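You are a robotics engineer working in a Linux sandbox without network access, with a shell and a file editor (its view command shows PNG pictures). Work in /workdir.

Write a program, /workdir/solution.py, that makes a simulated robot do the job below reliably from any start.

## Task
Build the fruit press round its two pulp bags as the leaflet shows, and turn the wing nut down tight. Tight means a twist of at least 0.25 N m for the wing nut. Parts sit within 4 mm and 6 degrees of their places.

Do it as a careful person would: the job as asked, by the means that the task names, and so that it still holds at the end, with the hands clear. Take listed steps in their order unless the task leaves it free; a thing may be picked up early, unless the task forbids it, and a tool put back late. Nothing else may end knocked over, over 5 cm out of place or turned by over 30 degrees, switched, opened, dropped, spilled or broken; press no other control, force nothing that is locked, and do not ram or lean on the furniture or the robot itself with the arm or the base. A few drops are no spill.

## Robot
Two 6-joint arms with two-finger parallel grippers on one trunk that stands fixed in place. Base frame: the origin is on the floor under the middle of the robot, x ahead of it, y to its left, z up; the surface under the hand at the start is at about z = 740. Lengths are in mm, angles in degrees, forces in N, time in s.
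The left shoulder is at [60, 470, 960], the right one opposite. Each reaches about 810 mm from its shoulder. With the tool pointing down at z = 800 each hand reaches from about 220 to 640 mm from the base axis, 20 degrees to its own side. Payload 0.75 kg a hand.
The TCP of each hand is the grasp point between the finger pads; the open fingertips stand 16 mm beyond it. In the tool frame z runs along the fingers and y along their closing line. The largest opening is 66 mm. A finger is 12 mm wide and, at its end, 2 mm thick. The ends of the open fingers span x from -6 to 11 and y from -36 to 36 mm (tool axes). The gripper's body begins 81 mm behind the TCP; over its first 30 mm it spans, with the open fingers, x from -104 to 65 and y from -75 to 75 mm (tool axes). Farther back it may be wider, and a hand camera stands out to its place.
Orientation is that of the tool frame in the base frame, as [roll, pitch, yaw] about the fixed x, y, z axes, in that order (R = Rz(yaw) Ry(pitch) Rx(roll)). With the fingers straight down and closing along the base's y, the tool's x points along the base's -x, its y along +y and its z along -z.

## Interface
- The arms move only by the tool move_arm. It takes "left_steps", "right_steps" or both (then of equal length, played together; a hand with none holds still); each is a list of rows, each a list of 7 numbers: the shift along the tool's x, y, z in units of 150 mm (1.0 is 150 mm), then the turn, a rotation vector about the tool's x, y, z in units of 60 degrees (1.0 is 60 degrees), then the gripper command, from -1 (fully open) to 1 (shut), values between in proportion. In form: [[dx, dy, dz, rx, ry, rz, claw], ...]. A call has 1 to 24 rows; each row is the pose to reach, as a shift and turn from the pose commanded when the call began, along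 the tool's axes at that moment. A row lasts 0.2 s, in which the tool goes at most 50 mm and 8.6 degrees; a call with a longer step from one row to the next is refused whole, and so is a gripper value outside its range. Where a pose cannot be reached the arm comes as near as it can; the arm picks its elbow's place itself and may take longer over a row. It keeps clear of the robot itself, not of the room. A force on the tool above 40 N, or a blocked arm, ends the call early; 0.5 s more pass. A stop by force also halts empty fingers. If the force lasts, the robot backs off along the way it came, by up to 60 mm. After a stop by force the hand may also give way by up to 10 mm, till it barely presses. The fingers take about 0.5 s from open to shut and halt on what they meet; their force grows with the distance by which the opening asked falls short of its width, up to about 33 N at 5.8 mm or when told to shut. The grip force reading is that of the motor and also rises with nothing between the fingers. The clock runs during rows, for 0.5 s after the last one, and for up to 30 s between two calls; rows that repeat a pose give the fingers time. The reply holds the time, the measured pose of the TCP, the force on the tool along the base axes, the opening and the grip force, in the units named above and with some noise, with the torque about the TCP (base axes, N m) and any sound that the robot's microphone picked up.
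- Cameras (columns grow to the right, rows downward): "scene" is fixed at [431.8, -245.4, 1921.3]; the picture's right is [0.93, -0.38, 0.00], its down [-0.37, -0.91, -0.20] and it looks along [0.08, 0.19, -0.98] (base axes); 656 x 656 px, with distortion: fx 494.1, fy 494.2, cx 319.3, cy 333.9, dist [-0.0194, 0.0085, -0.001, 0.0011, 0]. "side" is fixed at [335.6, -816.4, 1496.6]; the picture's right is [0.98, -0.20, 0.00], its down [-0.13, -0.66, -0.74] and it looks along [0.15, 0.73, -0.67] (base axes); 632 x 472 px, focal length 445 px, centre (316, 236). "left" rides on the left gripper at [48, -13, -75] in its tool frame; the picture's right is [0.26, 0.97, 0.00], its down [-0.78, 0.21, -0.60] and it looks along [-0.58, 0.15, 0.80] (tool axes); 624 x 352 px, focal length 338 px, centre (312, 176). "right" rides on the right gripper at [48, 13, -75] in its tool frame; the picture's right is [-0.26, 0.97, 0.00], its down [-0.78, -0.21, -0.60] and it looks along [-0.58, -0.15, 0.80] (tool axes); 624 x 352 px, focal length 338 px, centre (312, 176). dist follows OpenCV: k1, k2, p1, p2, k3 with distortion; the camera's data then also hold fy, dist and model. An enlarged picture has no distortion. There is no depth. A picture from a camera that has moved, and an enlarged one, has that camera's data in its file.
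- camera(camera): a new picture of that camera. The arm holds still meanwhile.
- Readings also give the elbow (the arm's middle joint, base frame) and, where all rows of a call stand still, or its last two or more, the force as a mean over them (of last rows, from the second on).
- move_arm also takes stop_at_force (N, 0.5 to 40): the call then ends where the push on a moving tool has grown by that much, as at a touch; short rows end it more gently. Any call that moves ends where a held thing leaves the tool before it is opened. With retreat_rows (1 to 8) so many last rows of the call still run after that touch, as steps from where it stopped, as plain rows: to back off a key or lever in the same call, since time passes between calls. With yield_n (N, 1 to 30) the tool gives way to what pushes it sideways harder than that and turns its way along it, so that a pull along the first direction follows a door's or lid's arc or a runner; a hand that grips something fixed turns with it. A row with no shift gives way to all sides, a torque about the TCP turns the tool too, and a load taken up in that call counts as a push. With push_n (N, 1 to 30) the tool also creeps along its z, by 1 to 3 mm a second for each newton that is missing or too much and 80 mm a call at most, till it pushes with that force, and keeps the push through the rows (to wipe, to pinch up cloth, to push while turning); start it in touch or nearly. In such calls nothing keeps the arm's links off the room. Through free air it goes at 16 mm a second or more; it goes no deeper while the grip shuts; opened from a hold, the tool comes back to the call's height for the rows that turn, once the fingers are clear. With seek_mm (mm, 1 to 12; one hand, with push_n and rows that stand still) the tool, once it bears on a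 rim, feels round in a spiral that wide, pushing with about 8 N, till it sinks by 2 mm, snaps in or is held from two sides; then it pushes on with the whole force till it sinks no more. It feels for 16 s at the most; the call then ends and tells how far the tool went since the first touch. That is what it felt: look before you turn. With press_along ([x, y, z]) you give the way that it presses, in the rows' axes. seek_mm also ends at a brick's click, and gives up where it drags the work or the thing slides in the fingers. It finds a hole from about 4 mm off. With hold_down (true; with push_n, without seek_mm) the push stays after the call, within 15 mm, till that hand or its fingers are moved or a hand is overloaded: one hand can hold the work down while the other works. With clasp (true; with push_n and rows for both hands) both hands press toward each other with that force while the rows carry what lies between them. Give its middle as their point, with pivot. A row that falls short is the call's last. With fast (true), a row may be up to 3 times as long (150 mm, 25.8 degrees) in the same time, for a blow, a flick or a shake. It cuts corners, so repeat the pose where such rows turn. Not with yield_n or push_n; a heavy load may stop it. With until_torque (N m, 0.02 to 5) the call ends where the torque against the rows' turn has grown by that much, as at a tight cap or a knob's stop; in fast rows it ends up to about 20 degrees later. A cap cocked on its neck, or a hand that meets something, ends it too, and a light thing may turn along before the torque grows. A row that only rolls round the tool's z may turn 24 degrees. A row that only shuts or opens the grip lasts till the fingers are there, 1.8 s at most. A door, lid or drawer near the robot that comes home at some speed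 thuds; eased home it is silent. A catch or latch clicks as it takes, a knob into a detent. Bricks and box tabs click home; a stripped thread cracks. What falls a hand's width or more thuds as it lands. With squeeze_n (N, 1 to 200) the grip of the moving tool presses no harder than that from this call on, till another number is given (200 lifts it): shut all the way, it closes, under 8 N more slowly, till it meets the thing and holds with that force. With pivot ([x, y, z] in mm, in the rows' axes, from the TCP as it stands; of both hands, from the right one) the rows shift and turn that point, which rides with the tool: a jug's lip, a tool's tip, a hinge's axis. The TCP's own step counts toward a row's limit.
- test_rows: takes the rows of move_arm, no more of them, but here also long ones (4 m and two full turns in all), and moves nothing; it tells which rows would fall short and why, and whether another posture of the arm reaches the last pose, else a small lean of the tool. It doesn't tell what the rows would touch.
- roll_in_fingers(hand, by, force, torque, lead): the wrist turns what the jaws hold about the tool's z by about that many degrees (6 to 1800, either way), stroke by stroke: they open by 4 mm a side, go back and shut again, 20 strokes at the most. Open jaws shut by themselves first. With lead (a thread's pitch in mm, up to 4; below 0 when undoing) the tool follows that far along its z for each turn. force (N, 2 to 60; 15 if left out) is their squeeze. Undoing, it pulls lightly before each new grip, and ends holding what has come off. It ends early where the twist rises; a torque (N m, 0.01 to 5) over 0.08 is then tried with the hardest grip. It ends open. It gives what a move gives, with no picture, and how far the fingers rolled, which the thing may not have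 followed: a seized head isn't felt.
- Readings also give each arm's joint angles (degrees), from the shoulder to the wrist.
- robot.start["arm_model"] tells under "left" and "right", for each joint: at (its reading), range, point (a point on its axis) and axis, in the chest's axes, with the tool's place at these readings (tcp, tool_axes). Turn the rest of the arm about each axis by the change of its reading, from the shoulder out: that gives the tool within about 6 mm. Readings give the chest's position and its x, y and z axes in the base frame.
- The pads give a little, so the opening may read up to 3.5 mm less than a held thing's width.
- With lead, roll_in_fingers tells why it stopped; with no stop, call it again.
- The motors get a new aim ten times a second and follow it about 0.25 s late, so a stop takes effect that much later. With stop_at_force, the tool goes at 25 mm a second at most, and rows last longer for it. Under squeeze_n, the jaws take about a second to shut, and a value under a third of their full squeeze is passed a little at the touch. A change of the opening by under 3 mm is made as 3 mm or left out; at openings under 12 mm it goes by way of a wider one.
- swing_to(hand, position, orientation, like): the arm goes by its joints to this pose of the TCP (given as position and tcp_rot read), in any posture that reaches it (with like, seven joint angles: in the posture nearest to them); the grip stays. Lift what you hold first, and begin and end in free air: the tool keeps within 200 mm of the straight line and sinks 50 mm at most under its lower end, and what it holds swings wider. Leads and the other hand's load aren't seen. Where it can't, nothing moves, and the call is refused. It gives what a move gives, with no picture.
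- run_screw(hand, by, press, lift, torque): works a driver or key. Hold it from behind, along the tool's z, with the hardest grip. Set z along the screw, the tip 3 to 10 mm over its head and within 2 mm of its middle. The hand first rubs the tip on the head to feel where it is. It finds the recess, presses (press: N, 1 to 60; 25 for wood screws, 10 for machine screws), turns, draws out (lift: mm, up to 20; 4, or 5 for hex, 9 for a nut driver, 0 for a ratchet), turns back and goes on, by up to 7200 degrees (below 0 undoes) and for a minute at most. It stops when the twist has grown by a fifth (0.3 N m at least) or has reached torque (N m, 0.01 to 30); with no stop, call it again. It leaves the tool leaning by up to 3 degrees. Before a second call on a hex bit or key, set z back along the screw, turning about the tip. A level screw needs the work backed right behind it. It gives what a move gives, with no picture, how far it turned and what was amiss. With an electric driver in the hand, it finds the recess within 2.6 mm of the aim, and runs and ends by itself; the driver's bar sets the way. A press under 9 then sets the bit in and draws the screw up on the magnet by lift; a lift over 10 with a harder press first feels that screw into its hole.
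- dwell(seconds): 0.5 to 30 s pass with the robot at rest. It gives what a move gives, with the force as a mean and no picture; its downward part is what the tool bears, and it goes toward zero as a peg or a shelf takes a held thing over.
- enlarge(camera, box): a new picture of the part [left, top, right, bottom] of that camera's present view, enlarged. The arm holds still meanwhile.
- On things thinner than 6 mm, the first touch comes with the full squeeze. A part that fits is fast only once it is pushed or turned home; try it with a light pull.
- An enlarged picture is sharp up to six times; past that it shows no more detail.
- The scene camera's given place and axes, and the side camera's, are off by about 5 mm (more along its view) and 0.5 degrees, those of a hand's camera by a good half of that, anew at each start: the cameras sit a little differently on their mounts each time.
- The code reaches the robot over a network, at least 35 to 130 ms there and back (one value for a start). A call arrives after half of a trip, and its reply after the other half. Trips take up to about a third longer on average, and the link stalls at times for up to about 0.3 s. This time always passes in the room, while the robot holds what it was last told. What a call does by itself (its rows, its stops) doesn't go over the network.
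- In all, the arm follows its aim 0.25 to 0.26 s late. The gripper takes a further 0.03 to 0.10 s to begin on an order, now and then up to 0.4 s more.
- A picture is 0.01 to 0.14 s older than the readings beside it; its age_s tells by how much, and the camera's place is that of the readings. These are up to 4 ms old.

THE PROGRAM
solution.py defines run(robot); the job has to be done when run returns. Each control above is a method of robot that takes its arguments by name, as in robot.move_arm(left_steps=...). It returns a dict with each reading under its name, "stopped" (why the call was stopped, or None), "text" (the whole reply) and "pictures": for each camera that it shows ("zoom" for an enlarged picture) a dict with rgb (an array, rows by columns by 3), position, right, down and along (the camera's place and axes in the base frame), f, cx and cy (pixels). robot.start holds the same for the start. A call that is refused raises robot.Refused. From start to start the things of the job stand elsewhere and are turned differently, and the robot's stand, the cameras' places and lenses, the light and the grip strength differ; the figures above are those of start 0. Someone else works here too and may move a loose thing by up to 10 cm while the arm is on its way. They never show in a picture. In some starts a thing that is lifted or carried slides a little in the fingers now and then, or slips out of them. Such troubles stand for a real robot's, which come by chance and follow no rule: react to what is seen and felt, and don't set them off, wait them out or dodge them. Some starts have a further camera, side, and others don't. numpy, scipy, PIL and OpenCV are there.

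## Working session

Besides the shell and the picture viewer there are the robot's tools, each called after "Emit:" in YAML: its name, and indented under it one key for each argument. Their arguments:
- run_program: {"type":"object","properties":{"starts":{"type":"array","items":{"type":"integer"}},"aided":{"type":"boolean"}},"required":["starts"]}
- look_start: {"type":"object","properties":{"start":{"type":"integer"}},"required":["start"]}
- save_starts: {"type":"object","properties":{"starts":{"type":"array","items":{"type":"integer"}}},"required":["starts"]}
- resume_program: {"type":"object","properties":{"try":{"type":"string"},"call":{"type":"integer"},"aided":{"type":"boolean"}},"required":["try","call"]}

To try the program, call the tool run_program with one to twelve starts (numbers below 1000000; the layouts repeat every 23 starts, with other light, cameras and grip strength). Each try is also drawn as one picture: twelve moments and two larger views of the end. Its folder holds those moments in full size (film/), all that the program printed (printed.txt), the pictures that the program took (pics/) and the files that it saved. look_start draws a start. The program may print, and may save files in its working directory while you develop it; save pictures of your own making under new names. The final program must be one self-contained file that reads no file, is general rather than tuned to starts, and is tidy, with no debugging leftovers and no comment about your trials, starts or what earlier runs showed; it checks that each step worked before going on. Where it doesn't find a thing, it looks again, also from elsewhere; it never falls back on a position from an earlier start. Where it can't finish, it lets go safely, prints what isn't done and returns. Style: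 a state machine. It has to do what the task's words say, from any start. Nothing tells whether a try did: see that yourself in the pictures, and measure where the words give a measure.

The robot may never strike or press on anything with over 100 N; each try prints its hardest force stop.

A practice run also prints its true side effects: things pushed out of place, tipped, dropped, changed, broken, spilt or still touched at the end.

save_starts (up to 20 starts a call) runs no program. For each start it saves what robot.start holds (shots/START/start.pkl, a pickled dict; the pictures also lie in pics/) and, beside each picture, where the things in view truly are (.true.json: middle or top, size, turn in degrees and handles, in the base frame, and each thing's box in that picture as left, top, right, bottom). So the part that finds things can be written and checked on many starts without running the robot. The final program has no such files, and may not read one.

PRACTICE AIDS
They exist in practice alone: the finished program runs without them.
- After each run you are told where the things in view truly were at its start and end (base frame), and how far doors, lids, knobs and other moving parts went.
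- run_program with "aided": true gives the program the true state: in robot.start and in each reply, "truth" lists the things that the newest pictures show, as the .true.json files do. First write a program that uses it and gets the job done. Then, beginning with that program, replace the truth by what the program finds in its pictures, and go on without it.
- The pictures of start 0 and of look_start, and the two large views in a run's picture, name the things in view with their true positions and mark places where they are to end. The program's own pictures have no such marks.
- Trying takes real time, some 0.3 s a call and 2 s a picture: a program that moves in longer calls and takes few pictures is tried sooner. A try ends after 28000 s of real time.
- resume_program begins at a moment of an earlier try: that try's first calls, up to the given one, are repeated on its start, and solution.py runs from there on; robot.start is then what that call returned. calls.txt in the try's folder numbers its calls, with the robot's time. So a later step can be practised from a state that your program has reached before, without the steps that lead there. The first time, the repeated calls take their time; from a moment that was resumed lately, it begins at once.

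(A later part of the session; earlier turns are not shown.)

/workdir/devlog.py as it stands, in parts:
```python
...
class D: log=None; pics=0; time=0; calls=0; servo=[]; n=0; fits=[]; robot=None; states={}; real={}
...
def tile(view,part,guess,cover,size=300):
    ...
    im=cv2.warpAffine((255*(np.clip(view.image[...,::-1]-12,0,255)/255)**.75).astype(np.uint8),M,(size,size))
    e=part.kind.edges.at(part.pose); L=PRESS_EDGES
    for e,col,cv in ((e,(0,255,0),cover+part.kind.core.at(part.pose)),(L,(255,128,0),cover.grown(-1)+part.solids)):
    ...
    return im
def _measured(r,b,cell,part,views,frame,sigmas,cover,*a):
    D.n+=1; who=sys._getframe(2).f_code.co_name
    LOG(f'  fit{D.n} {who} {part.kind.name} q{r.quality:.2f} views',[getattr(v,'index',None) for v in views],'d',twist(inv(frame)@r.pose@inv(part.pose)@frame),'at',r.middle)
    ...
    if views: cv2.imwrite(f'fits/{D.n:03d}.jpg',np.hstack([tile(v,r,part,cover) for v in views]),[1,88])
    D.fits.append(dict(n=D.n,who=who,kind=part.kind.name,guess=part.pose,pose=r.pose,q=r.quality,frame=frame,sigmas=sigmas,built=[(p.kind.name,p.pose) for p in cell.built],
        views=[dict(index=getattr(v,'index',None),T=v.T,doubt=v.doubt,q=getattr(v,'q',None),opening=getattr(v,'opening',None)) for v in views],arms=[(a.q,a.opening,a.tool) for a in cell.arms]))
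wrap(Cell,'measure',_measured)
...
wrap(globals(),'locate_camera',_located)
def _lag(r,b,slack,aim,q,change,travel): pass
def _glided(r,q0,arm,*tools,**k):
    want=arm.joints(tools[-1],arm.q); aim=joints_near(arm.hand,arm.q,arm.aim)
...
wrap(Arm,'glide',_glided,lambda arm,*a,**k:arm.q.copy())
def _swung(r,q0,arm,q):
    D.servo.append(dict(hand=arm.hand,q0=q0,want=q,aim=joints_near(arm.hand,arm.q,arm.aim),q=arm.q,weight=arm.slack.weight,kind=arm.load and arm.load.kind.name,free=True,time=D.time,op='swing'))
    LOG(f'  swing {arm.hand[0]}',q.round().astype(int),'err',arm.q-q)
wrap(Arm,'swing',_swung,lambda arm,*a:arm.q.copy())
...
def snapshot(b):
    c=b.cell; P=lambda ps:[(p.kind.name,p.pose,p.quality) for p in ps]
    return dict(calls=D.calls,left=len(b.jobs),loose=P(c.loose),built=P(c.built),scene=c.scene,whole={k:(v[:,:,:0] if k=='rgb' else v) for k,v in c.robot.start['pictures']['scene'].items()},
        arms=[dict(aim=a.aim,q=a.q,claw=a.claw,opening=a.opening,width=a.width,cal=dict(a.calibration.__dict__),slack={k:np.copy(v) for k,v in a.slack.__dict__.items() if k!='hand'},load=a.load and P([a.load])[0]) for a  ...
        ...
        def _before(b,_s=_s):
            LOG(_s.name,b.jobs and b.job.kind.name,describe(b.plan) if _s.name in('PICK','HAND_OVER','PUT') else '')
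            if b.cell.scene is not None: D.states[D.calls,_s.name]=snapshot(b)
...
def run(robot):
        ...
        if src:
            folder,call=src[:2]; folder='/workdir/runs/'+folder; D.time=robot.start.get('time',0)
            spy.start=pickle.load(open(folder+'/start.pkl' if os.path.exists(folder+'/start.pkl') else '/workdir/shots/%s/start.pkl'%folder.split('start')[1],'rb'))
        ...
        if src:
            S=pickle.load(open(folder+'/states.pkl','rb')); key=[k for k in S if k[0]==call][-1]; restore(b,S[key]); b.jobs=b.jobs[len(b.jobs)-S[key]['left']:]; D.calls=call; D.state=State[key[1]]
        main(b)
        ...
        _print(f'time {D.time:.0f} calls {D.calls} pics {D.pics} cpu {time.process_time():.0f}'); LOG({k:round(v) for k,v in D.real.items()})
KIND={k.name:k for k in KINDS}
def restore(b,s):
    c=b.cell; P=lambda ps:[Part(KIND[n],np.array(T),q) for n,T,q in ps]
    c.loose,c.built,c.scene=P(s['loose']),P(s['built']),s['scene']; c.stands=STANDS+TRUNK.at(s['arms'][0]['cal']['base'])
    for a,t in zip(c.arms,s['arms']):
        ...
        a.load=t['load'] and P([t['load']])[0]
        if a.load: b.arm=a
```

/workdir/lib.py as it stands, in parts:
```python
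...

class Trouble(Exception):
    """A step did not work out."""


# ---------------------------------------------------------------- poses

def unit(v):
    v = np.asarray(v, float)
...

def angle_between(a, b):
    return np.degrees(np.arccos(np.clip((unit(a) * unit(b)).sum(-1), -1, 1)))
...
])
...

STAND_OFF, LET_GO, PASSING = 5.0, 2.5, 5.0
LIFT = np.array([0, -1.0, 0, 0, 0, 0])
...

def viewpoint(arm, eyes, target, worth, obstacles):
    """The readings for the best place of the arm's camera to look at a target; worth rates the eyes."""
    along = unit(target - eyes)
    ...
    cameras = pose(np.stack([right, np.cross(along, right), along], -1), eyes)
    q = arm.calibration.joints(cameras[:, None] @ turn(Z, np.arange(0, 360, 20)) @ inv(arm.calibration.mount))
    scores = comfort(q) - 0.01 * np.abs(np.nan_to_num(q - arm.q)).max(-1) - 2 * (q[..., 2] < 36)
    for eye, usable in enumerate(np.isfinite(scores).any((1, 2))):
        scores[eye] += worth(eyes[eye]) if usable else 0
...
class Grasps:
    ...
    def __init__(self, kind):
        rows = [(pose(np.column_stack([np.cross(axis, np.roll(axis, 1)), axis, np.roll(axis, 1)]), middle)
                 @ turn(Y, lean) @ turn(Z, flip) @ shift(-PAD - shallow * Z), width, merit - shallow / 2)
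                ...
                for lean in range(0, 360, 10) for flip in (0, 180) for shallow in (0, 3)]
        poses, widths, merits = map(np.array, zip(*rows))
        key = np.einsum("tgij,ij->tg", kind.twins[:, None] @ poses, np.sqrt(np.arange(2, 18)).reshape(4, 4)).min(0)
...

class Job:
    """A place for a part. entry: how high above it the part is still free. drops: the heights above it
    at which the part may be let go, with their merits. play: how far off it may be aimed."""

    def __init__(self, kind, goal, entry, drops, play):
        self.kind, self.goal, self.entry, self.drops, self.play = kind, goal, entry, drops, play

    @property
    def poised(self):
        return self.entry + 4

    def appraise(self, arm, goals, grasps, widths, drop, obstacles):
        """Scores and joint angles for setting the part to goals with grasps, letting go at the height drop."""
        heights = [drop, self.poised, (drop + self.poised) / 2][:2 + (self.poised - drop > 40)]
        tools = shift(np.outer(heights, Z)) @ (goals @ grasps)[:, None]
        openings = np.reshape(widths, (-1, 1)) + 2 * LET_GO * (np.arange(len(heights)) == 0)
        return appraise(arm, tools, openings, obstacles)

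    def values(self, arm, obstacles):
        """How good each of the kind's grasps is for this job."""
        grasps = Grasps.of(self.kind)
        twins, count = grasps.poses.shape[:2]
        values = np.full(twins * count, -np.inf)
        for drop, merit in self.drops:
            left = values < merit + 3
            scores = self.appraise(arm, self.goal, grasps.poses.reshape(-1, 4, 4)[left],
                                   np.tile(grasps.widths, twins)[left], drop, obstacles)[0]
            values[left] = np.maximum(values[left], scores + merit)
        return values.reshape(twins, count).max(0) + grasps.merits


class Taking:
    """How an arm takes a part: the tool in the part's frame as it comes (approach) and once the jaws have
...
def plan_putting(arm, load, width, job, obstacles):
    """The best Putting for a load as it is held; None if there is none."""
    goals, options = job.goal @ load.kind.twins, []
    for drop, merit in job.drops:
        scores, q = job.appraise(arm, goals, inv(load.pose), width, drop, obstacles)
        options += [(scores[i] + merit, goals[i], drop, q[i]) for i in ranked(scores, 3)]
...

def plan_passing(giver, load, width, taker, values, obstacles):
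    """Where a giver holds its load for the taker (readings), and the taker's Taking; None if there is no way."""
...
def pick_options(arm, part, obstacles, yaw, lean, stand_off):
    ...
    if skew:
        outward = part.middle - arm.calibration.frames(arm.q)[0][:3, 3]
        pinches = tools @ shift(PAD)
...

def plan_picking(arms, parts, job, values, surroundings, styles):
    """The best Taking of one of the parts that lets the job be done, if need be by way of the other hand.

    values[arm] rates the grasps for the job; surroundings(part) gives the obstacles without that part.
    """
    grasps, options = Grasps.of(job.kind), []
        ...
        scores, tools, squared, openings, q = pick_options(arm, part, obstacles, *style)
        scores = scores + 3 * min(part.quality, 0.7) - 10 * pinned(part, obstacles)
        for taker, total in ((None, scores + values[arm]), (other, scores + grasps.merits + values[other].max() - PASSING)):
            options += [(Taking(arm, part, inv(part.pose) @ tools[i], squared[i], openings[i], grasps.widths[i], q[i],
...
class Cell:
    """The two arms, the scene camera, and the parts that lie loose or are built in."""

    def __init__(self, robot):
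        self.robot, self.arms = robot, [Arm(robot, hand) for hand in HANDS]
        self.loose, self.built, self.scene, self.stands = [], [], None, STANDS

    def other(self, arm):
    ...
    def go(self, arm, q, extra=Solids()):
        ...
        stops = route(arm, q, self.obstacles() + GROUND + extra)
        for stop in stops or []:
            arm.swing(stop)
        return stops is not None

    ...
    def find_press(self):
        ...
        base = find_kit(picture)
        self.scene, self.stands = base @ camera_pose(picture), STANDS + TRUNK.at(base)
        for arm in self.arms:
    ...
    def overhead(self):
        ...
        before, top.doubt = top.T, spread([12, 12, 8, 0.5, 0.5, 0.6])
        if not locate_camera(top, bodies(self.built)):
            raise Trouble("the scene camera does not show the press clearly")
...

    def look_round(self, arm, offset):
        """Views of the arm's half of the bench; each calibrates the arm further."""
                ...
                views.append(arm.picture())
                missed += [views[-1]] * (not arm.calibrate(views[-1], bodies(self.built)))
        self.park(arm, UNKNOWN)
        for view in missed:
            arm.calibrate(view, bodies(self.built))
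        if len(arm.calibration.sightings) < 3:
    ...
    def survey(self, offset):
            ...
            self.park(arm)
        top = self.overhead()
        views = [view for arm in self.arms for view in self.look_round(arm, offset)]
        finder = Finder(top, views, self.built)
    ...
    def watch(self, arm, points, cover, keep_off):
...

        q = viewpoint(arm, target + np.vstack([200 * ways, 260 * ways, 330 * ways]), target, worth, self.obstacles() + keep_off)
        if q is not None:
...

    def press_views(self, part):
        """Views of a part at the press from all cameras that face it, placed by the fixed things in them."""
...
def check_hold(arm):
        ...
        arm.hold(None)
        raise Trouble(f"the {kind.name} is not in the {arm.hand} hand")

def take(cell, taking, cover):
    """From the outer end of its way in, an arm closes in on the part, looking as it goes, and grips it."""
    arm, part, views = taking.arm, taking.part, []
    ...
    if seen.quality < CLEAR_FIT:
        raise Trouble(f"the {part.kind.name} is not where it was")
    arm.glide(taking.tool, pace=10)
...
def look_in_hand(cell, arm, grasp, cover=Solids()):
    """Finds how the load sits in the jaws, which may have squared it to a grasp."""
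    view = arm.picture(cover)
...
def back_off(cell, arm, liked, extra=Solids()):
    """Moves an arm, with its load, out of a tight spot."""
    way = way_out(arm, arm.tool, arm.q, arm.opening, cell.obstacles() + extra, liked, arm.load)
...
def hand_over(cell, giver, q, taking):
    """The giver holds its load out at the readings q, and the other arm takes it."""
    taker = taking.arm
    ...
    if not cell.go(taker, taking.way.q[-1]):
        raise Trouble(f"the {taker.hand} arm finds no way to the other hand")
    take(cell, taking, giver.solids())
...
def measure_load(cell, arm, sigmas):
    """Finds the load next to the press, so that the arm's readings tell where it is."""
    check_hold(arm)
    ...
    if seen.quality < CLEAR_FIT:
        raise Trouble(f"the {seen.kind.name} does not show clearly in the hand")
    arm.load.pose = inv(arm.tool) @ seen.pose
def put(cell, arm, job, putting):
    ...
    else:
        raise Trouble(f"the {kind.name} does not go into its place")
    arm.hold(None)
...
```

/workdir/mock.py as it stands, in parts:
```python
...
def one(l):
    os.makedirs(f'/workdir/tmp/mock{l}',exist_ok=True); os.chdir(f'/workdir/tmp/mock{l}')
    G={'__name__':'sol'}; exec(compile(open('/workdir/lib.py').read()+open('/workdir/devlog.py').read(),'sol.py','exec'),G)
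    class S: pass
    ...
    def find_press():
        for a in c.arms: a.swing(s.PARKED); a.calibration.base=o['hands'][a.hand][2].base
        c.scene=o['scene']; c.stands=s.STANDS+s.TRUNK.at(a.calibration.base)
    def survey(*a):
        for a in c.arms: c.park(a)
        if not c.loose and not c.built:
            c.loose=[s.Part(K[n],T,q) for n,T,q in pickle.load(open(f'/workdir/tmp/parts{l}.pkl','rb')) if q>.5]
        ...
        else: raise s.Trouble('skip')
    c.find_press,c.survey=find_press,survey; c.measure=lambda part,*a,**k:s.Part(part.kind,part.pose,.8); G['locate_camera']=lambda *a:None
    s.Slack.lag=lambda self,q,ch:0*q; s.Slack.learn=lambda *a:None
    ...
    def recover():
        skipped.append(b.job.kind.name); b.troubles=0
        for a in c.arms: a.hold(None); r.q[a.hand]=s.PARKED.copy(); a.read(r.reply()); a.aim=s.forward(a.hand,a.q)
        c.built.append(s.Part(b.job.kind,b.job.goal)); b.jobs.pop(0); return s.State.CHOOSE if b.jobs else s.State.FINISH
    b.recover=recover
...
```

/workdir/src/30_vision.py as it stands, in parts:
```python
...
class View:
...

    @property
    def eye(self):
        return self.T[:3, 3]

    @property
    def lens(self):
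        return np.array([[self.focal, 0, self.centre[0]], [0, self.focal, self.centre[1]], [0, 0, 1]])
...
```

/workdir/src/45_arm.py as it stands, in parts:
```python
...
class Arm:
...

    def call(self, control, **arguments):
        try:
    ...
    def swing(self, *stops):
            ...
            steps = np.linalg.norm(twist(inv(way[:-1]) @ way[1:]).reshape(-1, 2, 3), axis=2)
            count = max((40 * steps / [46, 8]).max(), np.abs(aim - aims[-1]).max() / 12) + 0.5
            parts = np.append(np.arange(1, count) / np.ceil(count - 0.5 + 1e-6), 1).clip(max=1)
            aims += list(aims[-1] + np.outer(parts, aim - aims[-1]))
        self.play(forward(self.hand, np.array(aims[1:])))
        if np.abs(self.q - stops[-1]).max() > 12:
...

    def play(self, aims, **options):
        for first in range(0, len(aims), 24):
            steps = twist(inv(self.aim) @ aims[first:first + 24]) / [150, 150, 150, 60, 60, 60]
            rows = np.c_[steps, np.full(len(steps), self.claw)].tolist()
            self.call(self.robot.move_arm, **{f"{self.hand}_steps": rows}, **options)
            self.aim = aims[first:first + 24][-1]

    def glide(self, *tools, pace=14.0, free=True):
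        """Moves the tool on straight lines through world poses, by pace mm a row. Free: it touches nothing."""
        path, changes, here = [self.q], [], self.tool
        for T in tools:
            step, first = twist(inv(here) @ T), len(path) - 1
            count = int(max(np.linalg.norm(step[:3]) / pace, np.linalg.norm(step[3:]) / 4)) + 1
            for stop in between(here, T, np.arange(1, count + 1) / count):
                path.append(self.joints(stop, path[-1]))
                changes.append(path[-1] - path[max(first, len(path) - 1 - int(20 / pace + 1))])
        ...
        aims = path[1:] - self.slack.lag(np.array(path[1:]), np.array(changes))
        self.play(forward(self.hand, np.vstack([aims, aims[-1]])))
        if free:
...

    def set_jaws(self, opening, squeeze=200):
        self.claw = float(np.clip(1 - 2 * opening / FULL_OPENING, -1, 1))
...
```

```bash
cd /workdir; python - <<'E'
from tools_sub import *
swap('45','            count = max((40 * steps','        self.play(forward(self.hand, np.array(aims[1:])))','''            count = int(max((40 * steps / [46, 8]).max(), np.abs(aim - aims[-1]).max() / 12)) + 1
            aims += [*np.linspace(aims[-1], aim, count + 1)[1:], aim]
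''')
sub('10','''class Trouble(Exception):
    """A step did not work out."""
''','''class Trouble(Exception):
    """A step did not work out."""


class Stopped(Trouble):
    """A move ended early."""
''')
sub('10','''def angle_between''','''def azimuth(v):
    return np.degrees(np.arctan2(v[..., 1], v[..., 0]))


def angle_between''')
swap('45','    def call(self, control','    @property\n    def tool','')
swap('45','    def play(self, aims','    def glide(','''    def play(self, aims, **options):
        """Sends the tool through aims (base frame), one for each row."""
        for first in range(0, len(aims), 24):
            steps = twist(inv(self.aim) @ aims[first:first + 24]) / [150, 150, 150, 60, 60, 60]
            rows = np.c_[steps, np.full(len(steps), self.claw)].tolist()
            try:
                reply = self.robot.move_arm(**{f"{self.hand}_steps": rows}, **options)
            except self.robot.Refused as refusal:
                raise Trouble(f"the {self.hand} arm refused a move: {refusal}")
            self.read(reply)
            self.aim = forward(self.hand, self.q) if reply["stopped"] else aims[first:first + 24][-1]
            if reply["stopped"]:
                raise Stopped(f"the {self.hand} arm stopped: {reply['stopped']}")

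''')
sub('45','''    def glide(self, *tools, pace=14.0, free=True):
        """Moves the tool on straight lines through world poses, by pace mm a row. Free: it touches nothing."""''','''    def glide(self, *tools, pace=14.0, spin=4.0, free=True, **options):
        """Moves the tool on straight lines through world poses, by up to pace mm and spin degrees a row.
        Free: it touches nothing."""''')
sub('45','np.linalg.norm(step[3:]) / 4)) + 1','np.linalg.norm(step[3:]) / spin)) + 1')
sub('45','self.play(forward(self.hand, np.vstack([aims, aims[-1]])))','self.play(forward(self.hand, np.vstack([aims, aims[-1]])), **options)')
sub('45','''    @property
    def held(self):''','''    @property
    def shoulder(self):
        return self.calibration.frames(self.q)[0][:3, 3]

    @property
    def held(self):''')
sub('45','''    def set_jaws(''','''    def lower(self, T, point):
        """Lowers the tool to T, pushing a little where it stays high; tells whether a point (tool frame) got there."""
        push = 0.0
        for _ in range(3):
            self.glide(shift(-push * Z) @ T, pace=7, free=False)
            miss = self.miss(T, point)
            if not 2.5 < miss[2] < 9:
                break
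            push += min(miss[2], 5)
        return miss[2] < 3.5 and np.hypot(*miss[:2]) < 7

    def set_jaws(''')

# planner
sub('50','arm.calibration.frames(arm.q)[0][:3, 3]','arm.shoulder',0)
sub('50','''    q = arm.calibration.joints(cameras[:, None] @ turn(Z, np.arange(0, 360, 20)) @ inv(arm.calibration.mount))
    scores = comfort(q) - 0.01 * np.abs(np.nan_to_num(q - arm.q)).max(-1) - 2 * (q[..., 2] < 36)
''','''    rolls = np.arange(0, 360, 20)
    q = arm.calibration.joints(cameras[:, None] @ turn(Z, rolls) @ inv(arm.calibration.mount))
    scores = comfort(q) - 0.01 * np.abs(np.nan_to_num(q - arm.q)).max(-1) - 2 * (q[..., 2] < 36)
    scores += upright * np.abs(heading(rolls)[:, :1])
''')
sub('50','''def viewpoint(arm, eyes, target, worth, obstacles):
    """The readings for the best place of the arm's camera to look at a target; worth rates the eyes."""''','''def viewpoint(arm, eyes, target, worth, obstacles, upright=0.0):
    """The readings for the best place of the arm's camera to look at a target. worth rates the eyes;
    upright is the merit of a picture in which tall things show between the fingers."""''')
swap('50','        rows = [(pose(np.column_stack','        poses, widths, merits = map','''        def frame(axis, middle):
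            across = unit(np.cross(axis, np.roll(axis, 1)))
            return pose(np.column_stack([across, axis, np.cross(across, axis)]), middle)

        rows = [(frame(axis, middle) @ turn(Y, lean) @ turn(Z, flip) @ shift(-PAD - shallow * Z), width, merit - shallow / 2)
                for axis, middle, width, merit in kind.pinches
                for lean in range(0, 360, kind.lean) for flip in (0, 180) for shallow in (0, 3)]
''')
swap('50','class Job:','class Taking:','''class Job:
    """A place for a part: any of some goals. entry: how high above it the part is still free. drops: the
    heights above it at which the part may be let go, with their merits. play: how far off it may be aimed."""

    def __init__(self, kind, goals, entry, drops, play):
        self.kind, self.goals, self.entry, self.drops, self.play = kind, goals.reshape(-1, 4, 4), entry, drops, play

    def at(self, T):
        return Job(self.kind, T @ self.goals, self.entry, self.drops, self.play)

    @property
    def poised(self):
        return self.entry + 4

    def appraise(self, arm, tools, widths, drop, obstacles):
        """Scores and joint angles for the tool poses that hold the part at a goal, letting go at the height drop."""
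        heights = [drop, self.poised, (drop + self.poised) / 2][:2 + (self.poised - drop > 40)]
        openings = np.reshape(widths, (-1, 1)) + 2 * LET_GO * (np.arange(len(heights)) == 0)
        return appraise(arm, shift(np.outer(heights, Z)) @ tools[:, None], openings, obstacles)

    def values(self, arm, obstacles):
        """How good each of the kind's grasps is for this job."""
        grasps = Grasps.of(self.kind)
        tools = (self.goals[:, None, None] @ grasps.poses).reshape(-1, 4, 4)
        widths, values = np.resize(grasps.widths, len(tools)), np.full(len(tools), -np.inf)
        for drop, merit in self.drops:
            left = (values < merit + 3) & (np.resize(grasps.merits, len(tools)) > FIRM)
            values[left] = np.maximum(values[left], self.appraise(arm, tools[left], widths[left], drop, obstacles)[0] + merit)
        return values.reshape(-1, len(grasps.widths)).max(0) + grasps.merits


''')
sub('50','STAND_OFF, LET_GO, PASSING = 5.0, 2.5, 5.0','STAND_OFF, LET_GO, PASSING, FIRM = 5.0, 2.5, 5.0, -4.9')
sub('50','''    goals, options = job.goal @ load.kind.twins, []
    for drop, merit in job.drops:
        scores, q = job.appraise(arm, goals, inv(load.pose), width, drop, obstacles)''','''    goals, options = (job.goals[:, None] @ load.kind.twins).reshape(-1, 4, 4), []
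    for drop, merit in job.drops:
        scores, q = job.appraise(arm, goals @ inv(load.pose), width, drop, obstacles)''')
sub('50','''def plan_passing(''','''def laying(arm, kind, obstacles):
    """A Job that lays a part on any free spot of the mat."""
    spots = np.array(list(itertools.product(range(-170, 70, 45), SIDE[arm.hand] * np.arange(150, 400, 45), [0])))
    goals = (shift(spots)[:, None] @ turn(Z, np.arange(0, 360, 30)) @ kind.rests[0]).reshape(-1, 4, 4)
    points = apply(goals, kind.outline)
    room = np.where(GROUND.distance(points * [1, 1, 0] + (MAT - 1) * Z, 1).max(1) < 0, obstacles.distance(points).min(1), 0)
    return Job(kind, goals[np.argsort(-room)[:max(12, min(120, (room > 25).sum()))]], 8, [(0, 0), (4, -2)], 3.0)


def plan_passing(''')
sub('50','''def plan_picking(arms, parts, job, values, surroundings, styles):
    """The best Taking of one of the parts that lets the job be done, if need be by way of the other hand.

    values[arm] rates the grasps for the job; surroundings(part) gives the obstacles without that part.
    """''','''def likeness(tools, others):
    """How many of the other tool poses are much like each of the tools."""
    return sum((np.linalg.norm(tools[:, :3, 3] - T[:3, 3], axis=1) < 20) & (np.abs(tools[:, :3, 1] @ T[:3, 1]) > 0.9)
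               & (tools[:, :3, 2] @ T[:3, 2] > 0.95) for T in others)


def plan_picking(arms, parts, job, values, surroundings, styles, failures):
    """The best Taking of one of the parts that lets the job be done, if need be by way of the other hand.

    values[arm] rates the grasps for the job; surroundings(part) gives the obstacles without that part;
    failures are tool poses that did not work. Parts beside the press go first, while they can be got at.
    """''')
sub('50','''        scores = scores + 3 * min(part.quality, 0.7) - 10 * pinned(part, obstacles)
''','''        beside = np.hypot(*part.middle[:2]) < 200 and part.middle[0] > -60
        scores = scores + 8 * min(part.quality, 0.7) - 10 * pinned(part, obstacles) - 4 * likeness(tools, failures) + 6 * beside
''')
E
cat > src/55_leaflet.py <<'E'


# ---------------------------------------------------------------- the leaflet

def about_spindle(angle, radius, height):
    return turn(Z, angle) @ shift((radius, 0, height))


LEAFLET = [
    Job(SLEEVE, about_spindle(0, 0, 858), 164, [(3, 0), (25, -1.5), (50, -4)], 0.8),
    *(Job(STAVE, about_spindle(angle, 58.3, 852), 27, [(2, 0), (12, -1), (16, -3)], 0.7)
      for angle in (18, -18, 54, -54, 90, -90, 126, -126, 162, -162)),
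    Job(HOOP, about_spindle(0, 0, 907), 15, [(0, 0), (4, -1), (8, -2)], 0.8),
    *(Job(BAG, about_spindle(angle, 31.2, 861), 99, [(28, 0), (36, -1), (48, -3)], 1.0) for angle in (0, 180)),
    *(Job(BOARD, about_spindle(angle, 30.2, 915), 13, [(1, 0), (4, -1), (7, -2.5)], 0.8) for angle in (90, -90)),
    *(Job(BLOCK, about_spindle(angle, 21.5, 938), 3, [(0, 0)], 0.8) for angle in (0, 180)),
    Job(PLATE, about_spindle(0, 0, 956), 32, [(0, 0), (5, -1)], 0.8),
    Job(NUT, about_spindle(np.arange(0, 180, 30), 0, 987.2), 8, [(2, 0)], 0.6),
]
E
python - <<'E'
import sys; sys.path.insert(0,'/workdir')
from tools_sub import *
sub('60','''    """The two arms, the scene camera, and the parts that lie loose or are built in."""''','''    """The two arms, the scene camera, and the parts that lie loose or are built in, the base first."""''')
sub('60','''        self.loose, self.built, self.scene, self.stands = [], [], None, STANDS
''','''        self.loose, self.built, self.stands = [], [Part(BASE, np.eye(4))], RACK_SOLID
        self.scene = self.close_up = None

    @property
    def press(self):
        return self.built[0].pose

    @property
    def cover(self):
        return RACK_SOLID + bodies(self.built)
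''')
sub('60','''        for stop in stops or []:
            arm.swing(stop)
''','''        if stops:
            arm.swing(*stops)
''')
sub('60','STANDS + TRUNK.at(base)','RACK_SOLID + TRUNK.at(base)')
sub('60','locate_camera(top, bodies(self.built))','locate_camera(top, self.built)')
sub('60','arm.calibrate(views[-1], bodies(self.built))','arm.calibrate(views[-1], self.built)')
sub('60','arm.calibrate(view, bodies(self.built))','arm.calibrate(view, self.built)')
sub('60','''        top = self.overhead()
''','''        if self.close_up:
            self.press_zoom(Solids())
        top = self.overhead()
        if not self.close_up:
            self.press_zoom(Solids())
''')
sub('60','''    def look_round(''','''    def press_zoom(self, cover):
        """An enlarged view of the press. The first places that view for good; later ones follow the press
        if it has been pushed."""
        view = self.zoom(890 * Z, 140, cover)
        if not self.close_up:
            locate_camera(view, self.built)
            self.close_up = view.T, view.doubt
        view.T, view.doubt = self.close_up[0], np.zeros((6, 6))
        for sigma, coarse in ((1.5, (3, 2)), (18, (16, 10, 6, 3, 2))):
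            fit = Fit(BASE.edges, self.press, [view], self.press, spread([sigma, sigma, 0.01, 0.01, 0.01, sigma / 2]),
                      bodies(self.built[1:]), BASE.core).solve(coarse, count=240, keep=2)
            if fit.count < 40 or fit.quality > 0.7:
                break
        if fit.count >= 40 and fit.quality > 0.7 and np.linalg.norm(fit.d) > 0.7:
            push = fit.pose @ inv(self.press)
            for part in self.built:
                part.pose = push @ part.pose
        view.doubt = self.close_up[1]
        return view

    def look_round(''')
sub('60','self.obstacles() + keep_off)','\n                      self.obstacles() + keep_off, 1.5)')
sub('60','worth, \n','worth,\n')
swap('60','    def press_views(',None,'''    def press_views(self, load=Solids()):
        """Views of the press from all cameras that face it, placed by the fixed things in them."""
        views = [self.press_zoom(Solids.union(arm.solids() for arm in self.arms).grown(2) + load)]
        views[0].cover = Solids.union(arm.solids() for arm in self.arms).grown(2)
        for arm in self.arms:
            camera = arm.tool @ arm.calibration.mount
            if angle_between(camera[:3, 2], 900 * Z - camera[:3, 3]) < 75 and arm.q[1] > PARKED[1] + 5:
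                views.append(arm.picture(self.other(arm).solids()))
                arm.calibrate(views[-1], self.built, load)
        return views

    def measure(self, part, views, frame, sigmas, wide, cover):
        """The part as the views show it. Beforehand it is known to within sigmas along a frame's axes;
        if it does not show there, it is sought within wide."""
        def fit(scatter, coarse, count):
            return Fit(part.kind.edges, part.pose, views, frame, spread(scatter), cover, part.kind.core).solve(coarse, count=count)

        best = fit(sigmas, (4, 3, 2), 240)
        if best.quality < 0.66 and best.count > 8:
            far = fit(wide, (10, 6, 4, 3, 2), 960)
            best = far if far.quality > best.quality + 0.06 else best
        return Part(part.kind, best.pose, best.quality)
''')
E
cat > src/70_skills.py <<'E'


# ---------------------------------------------------------------- handling parts

CLEAR_FIT = 0.5
# How far off a part may be at first and at worst: on the bench, in the other hand, in the jaws, in the press.
ON_BENCH = (2.5, 2.5, 2, 2.5, 2.5, 3), (10, 10, 4, 6, 6, 12)
OFFERED = (2, 2, 2, 2.5, 2.5, 2.5), (6, 6, 6, 10, 10, 10)
IN_JAWS = (2.5, 1.5, 2.5, 3, 4, 3), (7, 3, 7, 9, 18, 9)
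JUST_SEEN = (1.5, 1.5, 1.5, 1.5, 2, 1.5), (5, 3, 5, 5, 15, 5)
IN_PLACE = (2, 2, 2, 2, 2, 3), (7, 7, 14, 10, 10, 10)


def check_hold(arm):
    """Makes sure that the jaws stand as wide as the part that they should hold."""
    if not -7 < arm.opening - arm.width < 9:
        kind = arm.load.kind
        arm.hold(None)
        raise Trouble(f"the {kind.name} is not in the {arm.hand} hand")


def take(cell, taking, sigmas, cover):
    """From the outer end of its way in, an arm closes in on the part, looking as it goes, and grips it."""
    arm, part, views = taking.arm, taking.part, []
    guess, obstacles = Part(part.kind, part.pose), cell.obstacles(part)
    for offset in taking.way.shifts[::-1]:
        arm.glide(shift(offset) @ taking.tool)
        views.append(arm.picture(cover))
        views[-1].doubt = Calibration.SCATTER
        seen = cell.measure(guess, views, shift(guess.middle), *sigmas, obstacles)
        if seen.quality > CLEAR_FIT:
            part.pose = seen.pose
    if seen.quality < CLEAR_FIT:
        raise Trouble(f"the {part.kind.name} is not where it was")
    if (obstacles + cover).gap(hand_points(taking.tool, taking.opening), HAND_BALLS[:, 3], 0).min() < -4:
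        raise Trouble(f"the {part.kind.name} lies otherwise than it seemed")
    arm.glide(taking.tool, pace=10)
    arm.settle(taking.tool, PAD, 1.5, 2)
    grasp = inv(part.pose) @ arm.tool
    arm.set_jaws(0)
    arm.width = taking.width
    arm.hold(Part(part.kind, inv(grasp)))
    check_hold(arm)


def look_in_hand(cell, arm, grasp, cover=Solids()):
    """Finds how the load sits in the jaws, which may have squared it to a grasp."""
    view = arm.picture(cover)
    view.doubt = np.zeros((6, 6))
    guesses = [arm.held, Part(arm.load.kind, arm.tool @ inv(grasp))]
    seen = max((cell.measure(guess, [view], arm.tool @ shift(PAD), *IN_JAWS, Solids()) for guess in guesses),
               key=lambda part: part.quality)
    arm.load.pose = inv(arm.tool) @ (seen if seen.quality > CLEAR_FIT else guesses[1]).pose


def back_off(cell, arm, liked, extra=Solids()):
    """Moves an arm, with its load, out of a tight spot."""
    way = way_out(arm, arm.tool, arm.q, arm.opening, cell.obstacles() + extra, liked, arm.load)
    arm.glide(*(way.outward(arm.tool) if way else [shift(50 * unit(liked[0])) @ arm.tool]))


def pick(cell, taking):
    arm = taking.arm
    arm.set_jaws(taking.opening)
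    cell.travel(arm, taking.way.q[-1], taking.way.q)
    take(cell, taking, ON_BENCH, cell.other(arm).solids())
    cell.loose.remove(taking.part)
    back_off(cell, arm, [Z])
    check_hold(arm)
    look_in_hand(cell, arm, taking.grasp)


def hand_over(cell, giver, q, taking):
    """The giver holds its load out at the readings q, and the other arm takes it."""
    taker = taking.arm
    if giver.room(q, taker.solids()) < 25:
        cell.park(taker)
    cell.travel(giver, q)
    giver.glide(giver.calibration.tool(q))
    check_hold(giver)
    taking.part.pose = giver.held.pose
    taker.set_jaws(taking.opening)
    if not cell.go(taker, taking.way.q[-1]):
        raise Trouble(f"the {taker.hand} arm finds no way to the other hand")
    try:
        take(cell, taking, OFFERED, giver.solids())
    finally:
        giver.load.pose = inv(giver.tool) @ taking.part.pose
    giver.hold(None)
    giver.set_jaws(giver.width + 2 * STAND_OFF)
    back_off(cell, giver, backward(giver.tool)[1:], taker.solids() + taker.held.solids)
    check_hold(taker)
    taker.glide(taker.tool)
    look_in_hand(cell, taker, taking.grasp, giver.solids())


def measure_load(cell, arm, sigmas):
    """Finds the load next to the press, so that the arm's readings tell where it is."""
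    check_hold(arm)
    views = cell.press_views(arm.held.solids)
    seen = cell.measure(arm.held, views, arm.tool @ shift(PAD), *sigmas, cell.cover)
    if seen.quality < CLEAR_FIT:
        raise Trouble(f"the {seen.kind.name} does not show clearly in the hand")
    arm.load.pose = inv(arm.tool) @ seen.pose


def let_go(arm, putting):
    arm.hold(None)
    arm.set_jaws(arm.width + 2 * LET_GO)
    arm.glide(*putting.way_back.outward(arm.tool))


def put(cell, arm, job, putting):
    """Sets the load into its place, trying again where it catches, and lets it go; gives the part in its place."""
    kind, other, place = job.kind, cell.other(arm), inv(cell.press) @ putting.goal
    foot = -np.ptp(apply(place, kind.corners)[:, 2]) / 2 * place[2, :3]

    def tool_at(height, offset=0.0):
        return shift(height * Z + offset) @ cell.press @ place @ inv(arm.load.pose)

    def load_point(point):
        return apply(arm.load.pose, point[None])[0]

    sweep = [*putting.way_in.q, *putting.way_back.q]
    poised = Part(kind, shift(job.poised * Z) @ putting.goal)
    cell.travel(arm, putting.way_in.q[-1], sweep)
    edges = poised.edges.points
    cell.watch(other, edges[np.argsort(edges[:, 2])[:2 * len(edges) // 3]][::2],
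               cell.cover + arm.solids(arm.joints(tool_at(job.poised), sweep[0])),
               Solids.union(arm.solids(q) for q in sweep) + poised.solids + arm.held.solids)
    arm.glide(tool_at(job.poised + 4, putting.way_in.shifts[1]))
    planned = arm.load.pose
    measure_load(cell, arm, IN_JAWS)
    if np.linalg.norm(twist(inv(planned) @ arm.load.pose)) > 10:
        raise Trouble(f"the {kind.name} has moved in the hand")
    arm.glide(tool_at(job.poised + 4, putting.way_in.shifts[0]), tool_at(job.poised + 4))
    first = max(job.entry - 12, putting.drop)
    for attempt in range(6):
        measure_load(cell, arm, JUST_SEEN)
        dither = 0.4 * attempt * heading(137 * attempt)
        arm.glide(tool_at(job.poised, dither))
        arm.settle(tool_at(job.poised, dither), load_point(foot), job.play)
        heights = np.linspace(first, putting.drop, 1 + int(np.ceil((first - putting.drop) / 45)))
        if all(arm.lower(tool_at(height, dither), load_point(foot)) for height in heights):
            measure_load(cell, arm, JUST_SEEN)
            miss = arm.miss(tool_at(putting.drop), load_point(foot))
            if miss[2] < 4 and np.hypot(*miss[:2]) < 4:
                let_go(arm, putting)
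                return Part(kind, cell.press @ place)
        arm.glide(tool_at(job.poised + 4), free=False)
    raise Trouble(f"the {kind.name} does not go into its place")


def lay_down(cell, arm):
    """Lays the load on a free spot of the bench."""
    job = laying(arm, arm.load.kind, cell.obstacles())
    putting = plan_putting(arm, arm.load, arm.width, job, cell.obstacles())
    if not putting:
        raise Trouble(f"the {job.kind.name} cannot be laid down as it is held")
    tool = putting.goal @ inv(arm.load.pose)
    cell.travel(arm, putting.way_in.q[-1], putting.way_in.q)
    poised = shift(job.poised * Z) @ tool
    arm.glide(*putting.way_in.outward(poised)[::-1], poised)
    arm.lower(shift(putting.drop * Z) @ tool, PAD)
    cell.loose.append(Part(job.kind, shift(putting.goal[2, 3] * Z - arm.held.middle[2] * Z) @ arm.held.pose))
    let_go(arm, putting)


def inspect(cell, part):
    """The part as it sits at or near its place in the press."""
    place = inv(cell.press) @ part.pose
    views = cell.press_views(part.solids)
    part.pose = cell.press @ place
    return cell.measure(part, views, shift(part.middle), *IN_PLACE, cell.cover)
E
cat > src/75_nut.py <<'E'


# ---------------------------------------------------------------- turning the wing nut

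CRANK_RADIUS, CRANK_HEIGHT, FINGERTIP = 36.0, 11.5, np.array([5.5, 0, 12])


def look_at_nut(cell, turned):
    """Measures the nut, which should have gone clockwise by an angle; gives the angle that it went."""
    nut = cell.built[-1]
    before = inv(cell.press) @ nut.pose
    nut.pose = nut.pose @ turn(Z, -turned)
    views = cell.press_views()
    seen = cell.measure(nut, views, shift(nut.middle), (0.7, 0.7, 1.2, 0.5, 0.5, 8), (1, 1, 2, 0.5, 0.5, 45),
                        bodies(cell.built[:-1]))
    if seen.quality < CLEAR_FIT:
        raise Trouble("the nut does not show clearly")
    nut.pose = seen.pose
    went = azimuth(before[:, 0]) - azimuth((inv(cell.press) @ nut.pose)[:, 0])
    return turned + (went - turned + 90) % 180 - 90


def inward(azimuths, pitch, flip):
    """Tool orientations that point at the spindle from some azimuths, pitched down."""
    return turn(Z, azimuths) @ turn(Y, -90 - pitch) @ turn(Z, flip)


def crank_path(arm, nut, pitch, flip):
    """Tool poses by which the shut fingers push a wing from the arm's side of the spindle to the far side;
    gives them with the angle that the nut turns."""
    home = azimuth(arm.shoulder - nut.middle)
    wing = (azimuth(nut.pose[:, 0]) - home + 125) % 180 - 125
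    angles = np.append(np.linspace(wing + 38, -150, 12), -132)
    tips = nut.middle + CRANK_RADIUS * heading(home + angles) + CRANK_HEIGHT * Z
    tools = shift(tips) @ inward(home + np.interp(angles, (-150, 55), (-50, 30)), pitch, flip) @ shift(-FINGERTIP)
    return np.array([shift(30 * Z) @ tools[0], *tools, shift(30 * Z) @ tools[-1]]), wing + 165


def plan_cranking(cell):
    """The arm, pitch and flip for cranking, with the readings at the start."""
    styles = list(itertools.product((0, 10, 20, 30), (0, 180)))
    options = []
    for arm in cell.arms:
        nut = Part(NUT, shift(cell.built[-1].middle - 14 * Z) @ turn(Z, azimuth(arm.shoulder - cell.built[-1].middle) + 50))
        scores, q = appraise(arm, np.array([crank_path(arm, nut, *style)[0] for style in styles]), 0.0,
                             cell.obstacles(cell.built[-1]))
        options += [(scores[i], arm, styles[i], q[i]) for i in ranked(scores, 1)]
    if not options:
        raise Trouble("no hand can crank the nut")
    return max(options, key=lambda option: option[0])[1:]


def plan_twisting(cell, most):
    """The best arm and tool poses to grip the nut's hub and twist it by up to an angle, with the way in."""
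    nut, options = cell.built[-1], []
    grasps = np.array([shift(height * Z) @ inward(side, pitch, flip) @ shift(-PAD) for side in (0, 180)
                       for pitch in (0, 10, 20, 35, 50) for flip in (0, 180) for height in (0, 4)])
    for arm, angle in itertools.product(cell.arms, np.linspace(most, 15, 5)):
        tools = nut.pose @ turn(Z, np.linspace(0, -angle, 7)) @ grasps[:, None]
        scores, q = appraise(arm, tools, 44.0, cell.obstacles(nut))
        options += [(scores[i] + angle / 8, arm, tools[i], q[i], angle) for i in ranked(scores, 2)]
    for _, arm, tools, q, angle in sorted(options, key=lambda option: -option[0]):
        way = way_out(arm, tools[0], q, 44.0, cell.obstacles(), [Z])
        if way:
            return arm, inv(nut.pose) @ tools[0], way, angle
    raise Trouble("no hand can grip the nut")


def twist_nut(cell, most, torque):
    """Grips the nut's hub and twists it, by up to an angle or till the torque has grown so much.
    Gives the angle that the nut went and whether the torque ended the twist."""
    arm, grasp, way, angle = plan_twisting(cell, most)
    nut, other = cell.built[-1], cell.other(arm)
    arm.set_jaws(44)
    sweep = [arm.joints(nut.pose @ turn(Z, -part * angle) @ grasp, way.q[0]) for part in (0, 0.5, 1)]
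    cell.travel(arm, way.q[-1], sweep)
    cell.watch(other, nut.edges.points[::3], bodies(cell.built[:-1]) + arm.solids(sweep[0]),
               Solids.union(arm.solids(q) for q in [*sweep, *way.q]))
    arm.glide(shift(way.shifts[0]) @ nut.pose @ grasp)
    look_at_nut(cell, 0)
    start = shift(nut.middle) @ turn(Z, azimuth(nut.pose[:, 0]))
    arm.glide(start @ grasp, pace=10)
    arm.settle(start @ grasp, PAD, 1.2)
    arm.set_jaws(0)
    gripped, stopped = arm.tool, False
    try:
        arm.glide(*(start @ turn(Z, -np.linspace(0, angle, int(angle / 6) + 2)[1:]) @ inv(start) @ gripped), spin=2.1, free=False,
                  until_torque=torque)
    except Stopped:
        stopped = True
    turned = -twist(arm.tool @ inv(gripped))[5]
    arm.set_jaws(44)
    back_off(cell, arm, [Z])
    return look_at_nut(cell, turned), stopped
E
cat > src/80_machine.py <<'E'


# ---------------------------------------------------------------- the state machine

class State(enum.Enum):
    (START, SURVEY, CHOOSE, PICK, CARRY, HAND_OVER, PUT, LAY_DOWN, CHECK, CRANK, TIGHTEN, RECOVER, FINISH, END) = range(14)


class Builder:
    """Works through the leaflet. Each state is a method that returns the next state."""
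    PATIENCE = 8

    def __init__(self, robot):
        self.cell, self.jobs, self.tight = Cell(robot), list(LEAFLET), False
        self.plan = self.values = self.placed = None
        self.surveys = self.passes = self.troubles = self.mishaps = 0
        self.failures = []

    @property
    def job(self):
        return self.jobs[0].at(self.cell.press)

    @property
    def holder(self):
        return next((arm for arm in self.cell.arms if arm.load), None)

    def run(self, state=State.START):
        while state is not State.END:
            try:
                state = getattr(self, state.name.lower())()
            except Trouble as trouble:
                print(f"{state.name}: {trouble}")
                self.troubles += 1
                state = State.END if state is State.FINISH else State.RECOVER if self.troubles < self.PATIENCE else State.FINISH

    def start(self):
        self.cell.find_press()
        return State.SURVEY

    def survey(self):
        self.surveys += 1
        self.cell.survey(30 * heading(137 * self.surveys) * (self.surveys > 1))
        return State.CHOOSE

    def rate_grasps(self):
        self.values = {arm: self.job.values(arm, self.cell.obstacles()) for arm in self.cell.arms}

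    def choose(self):
        cell, job = self.cell, self.job
        parts = [part for part in cell.loose if part.kind is job.kind]
        if not parts:
            raise Trouble(f"no {job.kind.name} is in view")
        self.rate_grasps()
        for styles in (SQUARE, ASKEW):
            self.plan = plan_picking(cell.arms, parts, job, self.values, cell.obstacles, styles, self.failures)
            if self.plan:
                return State.PICK
        raise Trouble(f"no {job.kind.name} can be taken")

    def pick(self):
        self.passes = self.mishaps = 0
        self.failures.append(self.plan.tool)
        pick(self.cell, self.plan)
        self.failures.pop()
        return State.CARRY

    def carry(self):
        arm, other, obstacles = self.holder, self.cell.other(self.holder), self.cell.obstacles()
        if self.mishaps >= 3:
            return State.LAY_DOWN
        self.plan = plan_putting(arm, arm.load, arm.width, self.job, obstacles)
        poor = not self.passes and self.plan and self.plan.score < self.values[other].max() - PASSING - 2
        if poor or (not self.plan and self.passes < 3):
            passing = plan_passing(arm, arm.load, arm.width, other, self.values[other], obstacles)
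            if passing:
                self.plan = passing
                return State.HAND_OVER
        return State.PUT if self.plan else State.LAY_DOWN

    def hand_over(self):
        hand_over(self.cell, self.holder, *self.plan)
        self.passes += 1
        return State.CARRY

    def put(self):
        self.placed = put(self.cell, self.holder, self.job, self.plan)
        return State.CHECK

    def lay_down(self):
        self.troubles += 1
        lay_down(self.cell, self.holder)
        return State.CHOOSE if self.troubles < self.PATIENCE else State.FINISH

    def check(self):
        part = self.placed
        seen = inspect(self.cell, part)
        if seen.quality < CLEAR_FIT:
            raise Trouble(f"the {part.kind.name} does not show in its place")
        error = twist(inv(part.pose) @ seen.pose)
        if np.linalg.norm(error[:3]) > 4 or np.linalg.norm(error[3:5 if part.kind in (SLEEVE, HOOP, NUT) else 6]) > 6:
            self.cell.loose.append(seen)
            self.troubles += 1
            print(f"the {part.kind.name} does not sit right")
            return State.CHOOSE if self.troubles < self.PATIENCE else State.FINISH
        self.cell.built.append(seen)
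        self.jobs.pop(0)
        self.troubles = 0
        return State.CHOOSE if self.jobs else State.CRANK

    def crank(self):
        return State.TIGHTEN

    def tighten(self):
        return State.FINISH

    def recover(self):
        cell = self.cell
        self.mishaps += 1
        for arm in sorted(cell.arms, key=lambda arm: arm.load is not None):
            other = cell.other(arm)
            near = other.solids() + (other.held.solids if other.load else Solids())
            if arm.room(arm.q, cell.obstacles() + GROUND + near) < 15:
                if not arm.load:
                    arm.set_jaws(max(arm.opening, min(arm.width + 2 * STAND_OFF, FULL_OPENING)))
                back_off(cell, arm, [Z] if arm.load else backward(arm.tool), near)
        if self.holder:
            check_hold(self.holder)
            return State.CARRY
        return State.START if cell.scene is None else State.SURVEY if self.jobs else State.CRANK

    def finish(self):
        if self.holder:
            lay_down(self.cell, self.holder)
        for arm in self.cell.arms:
            self.cell.park(arm)
        print("not done: " + ", ".join(job.kind.name for job in self.jobs) if self.jobs else "the press is built")
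        return State.END


def run(robot):
    Builder(robot).run()
E
python - <<'E'
import sys; sys.path.insert(0,'/workdir')
from tools_sub import *
sub('devlog.py','e=part.kind.edges.at(part.pose); L=PRESS_EDGES','e=part.kind.edges.at(part.pose); L=D.cell.built[0].edges')
sub('devlog.py','def _measured(r,b,cell,part,views,frame,sigmas,cover,*a):\n    D.n+=1;','def _measured(r,b,cell,part,views,frame,sigmas,wide,cover):\n    D.cell=cell; D.n+=1;')
sub('devlog.py',"frame=frame,sigmas=sigmas,","frame=frame,sigmas=sigmas,wide=wide,cover=(cover.planes.astype(np.float32),cover.corners.astype(np.float32)) if who!='take' else None,")
sub('devlog.py',"opening=getattr(v,'opening',None)) for v in views]","opening=getattr(v,'opening',None),cover=(v.cover.planes.astype(np.float32),v.cover.corners.astype(np.float32))) for v in views]")
sub('devlog.py','def _swung(r,q0,arm,q):','def _swung(r,q0,arm,*stops):\n    q=stops[-1]')
sub('devlog.py',"q.round().astype(int),'err'","q.round().astype(int),len(stops),'err'")
sub('devlog.py',"LOG(_s.name,b.jobs and b.job.kind.name,","D.cell=b.cell; LOG(_s.name,b.jobs and b.job.kind.name,")
sub('devlog.py',"scene=c.scene,whole","scene=c.scene,close_up=c.close_up,whole")
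sub('devlog.py',"KIND={k.name:k for k in KINDS}","KIND={k.name:k for k in KINDS+(BASE,)}")
sub('devlog.py',"c.stands=STANDS+TRUNK","c.close_up=s['close_up']; c.stands=RACK_SOLID+TRUNK")
sub('devlog.py',"        if a.load: b.arm=a\n","")
sub('devlog.py',"def _lag(r,b,slack,aim,q,change,travel): pass\n","""def _zoomed(r,T0,cell,*a):
    if np.abs(T0-cell.press).max()>1e-6: LOG('    PRESS MOVED to',twist(cell.press)[[0,1,5]])
wrap(Cell,'press_zoom',_zoomed,lambda cell,*a:cell.press.copy())
_solve=Fit.solve
def _solve2(f,*a,**k):
    r=_solve(f,*a,**k)
    if f.edges is BASE.edges: LOG(f'    pan q{f.quality:.2f} n{f.count}',f.d[[0,1,5]])
    return r
Fit.solve=_solve2
""")
sub('devlog.py',"D.state=State[key[1]]","D.state=State[key[1]]; b.jobs and b.rate_grasps()")
sub('mock.py',"c.stands=s.STANDS+s.TRUNK","c.stands=s.RACK_SOLID+s.TRUNK")
sub('mock.py',"if not c.loose and not c.built:","if not c.loose and len(c.built)==1:")
sub('mock.py',"c.find_press,c.survey=find_press,survey;","c.press_zoom=lambda *a:c.zoom(890*s.Z,140); c.find_press,c.survey=find_press,survey;")
sub('mock.py',"b.job.goal))","b.job.goals[0]))")
sub('mock.py',"        skipped.append(b.job.kind.name); b.troubles=0","        if not b.jobs: return s.State.FINISH\n        skipped.append(b.job.kind.name); b.troubles=0")
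E
./py mock.py 0 4 10 16 2>&1 | cut -c1-900
```

```text
0: sim 826s pics 315 calls 776 cpu 47 | the press is built
4: sim 747s pics 277 calls 688 cpu 46 | CHOOSE: no stave is in view | CHOOSE: no bag can be taken | the press is built
10: sim 965s pics 328 calls 883 cpu 49 | the press is built
16: sim 839s pics 287 calls 751 cpu 44 | CHOOSE: no stave is in view | CHOOSE: no stave is in view | the press is built
```

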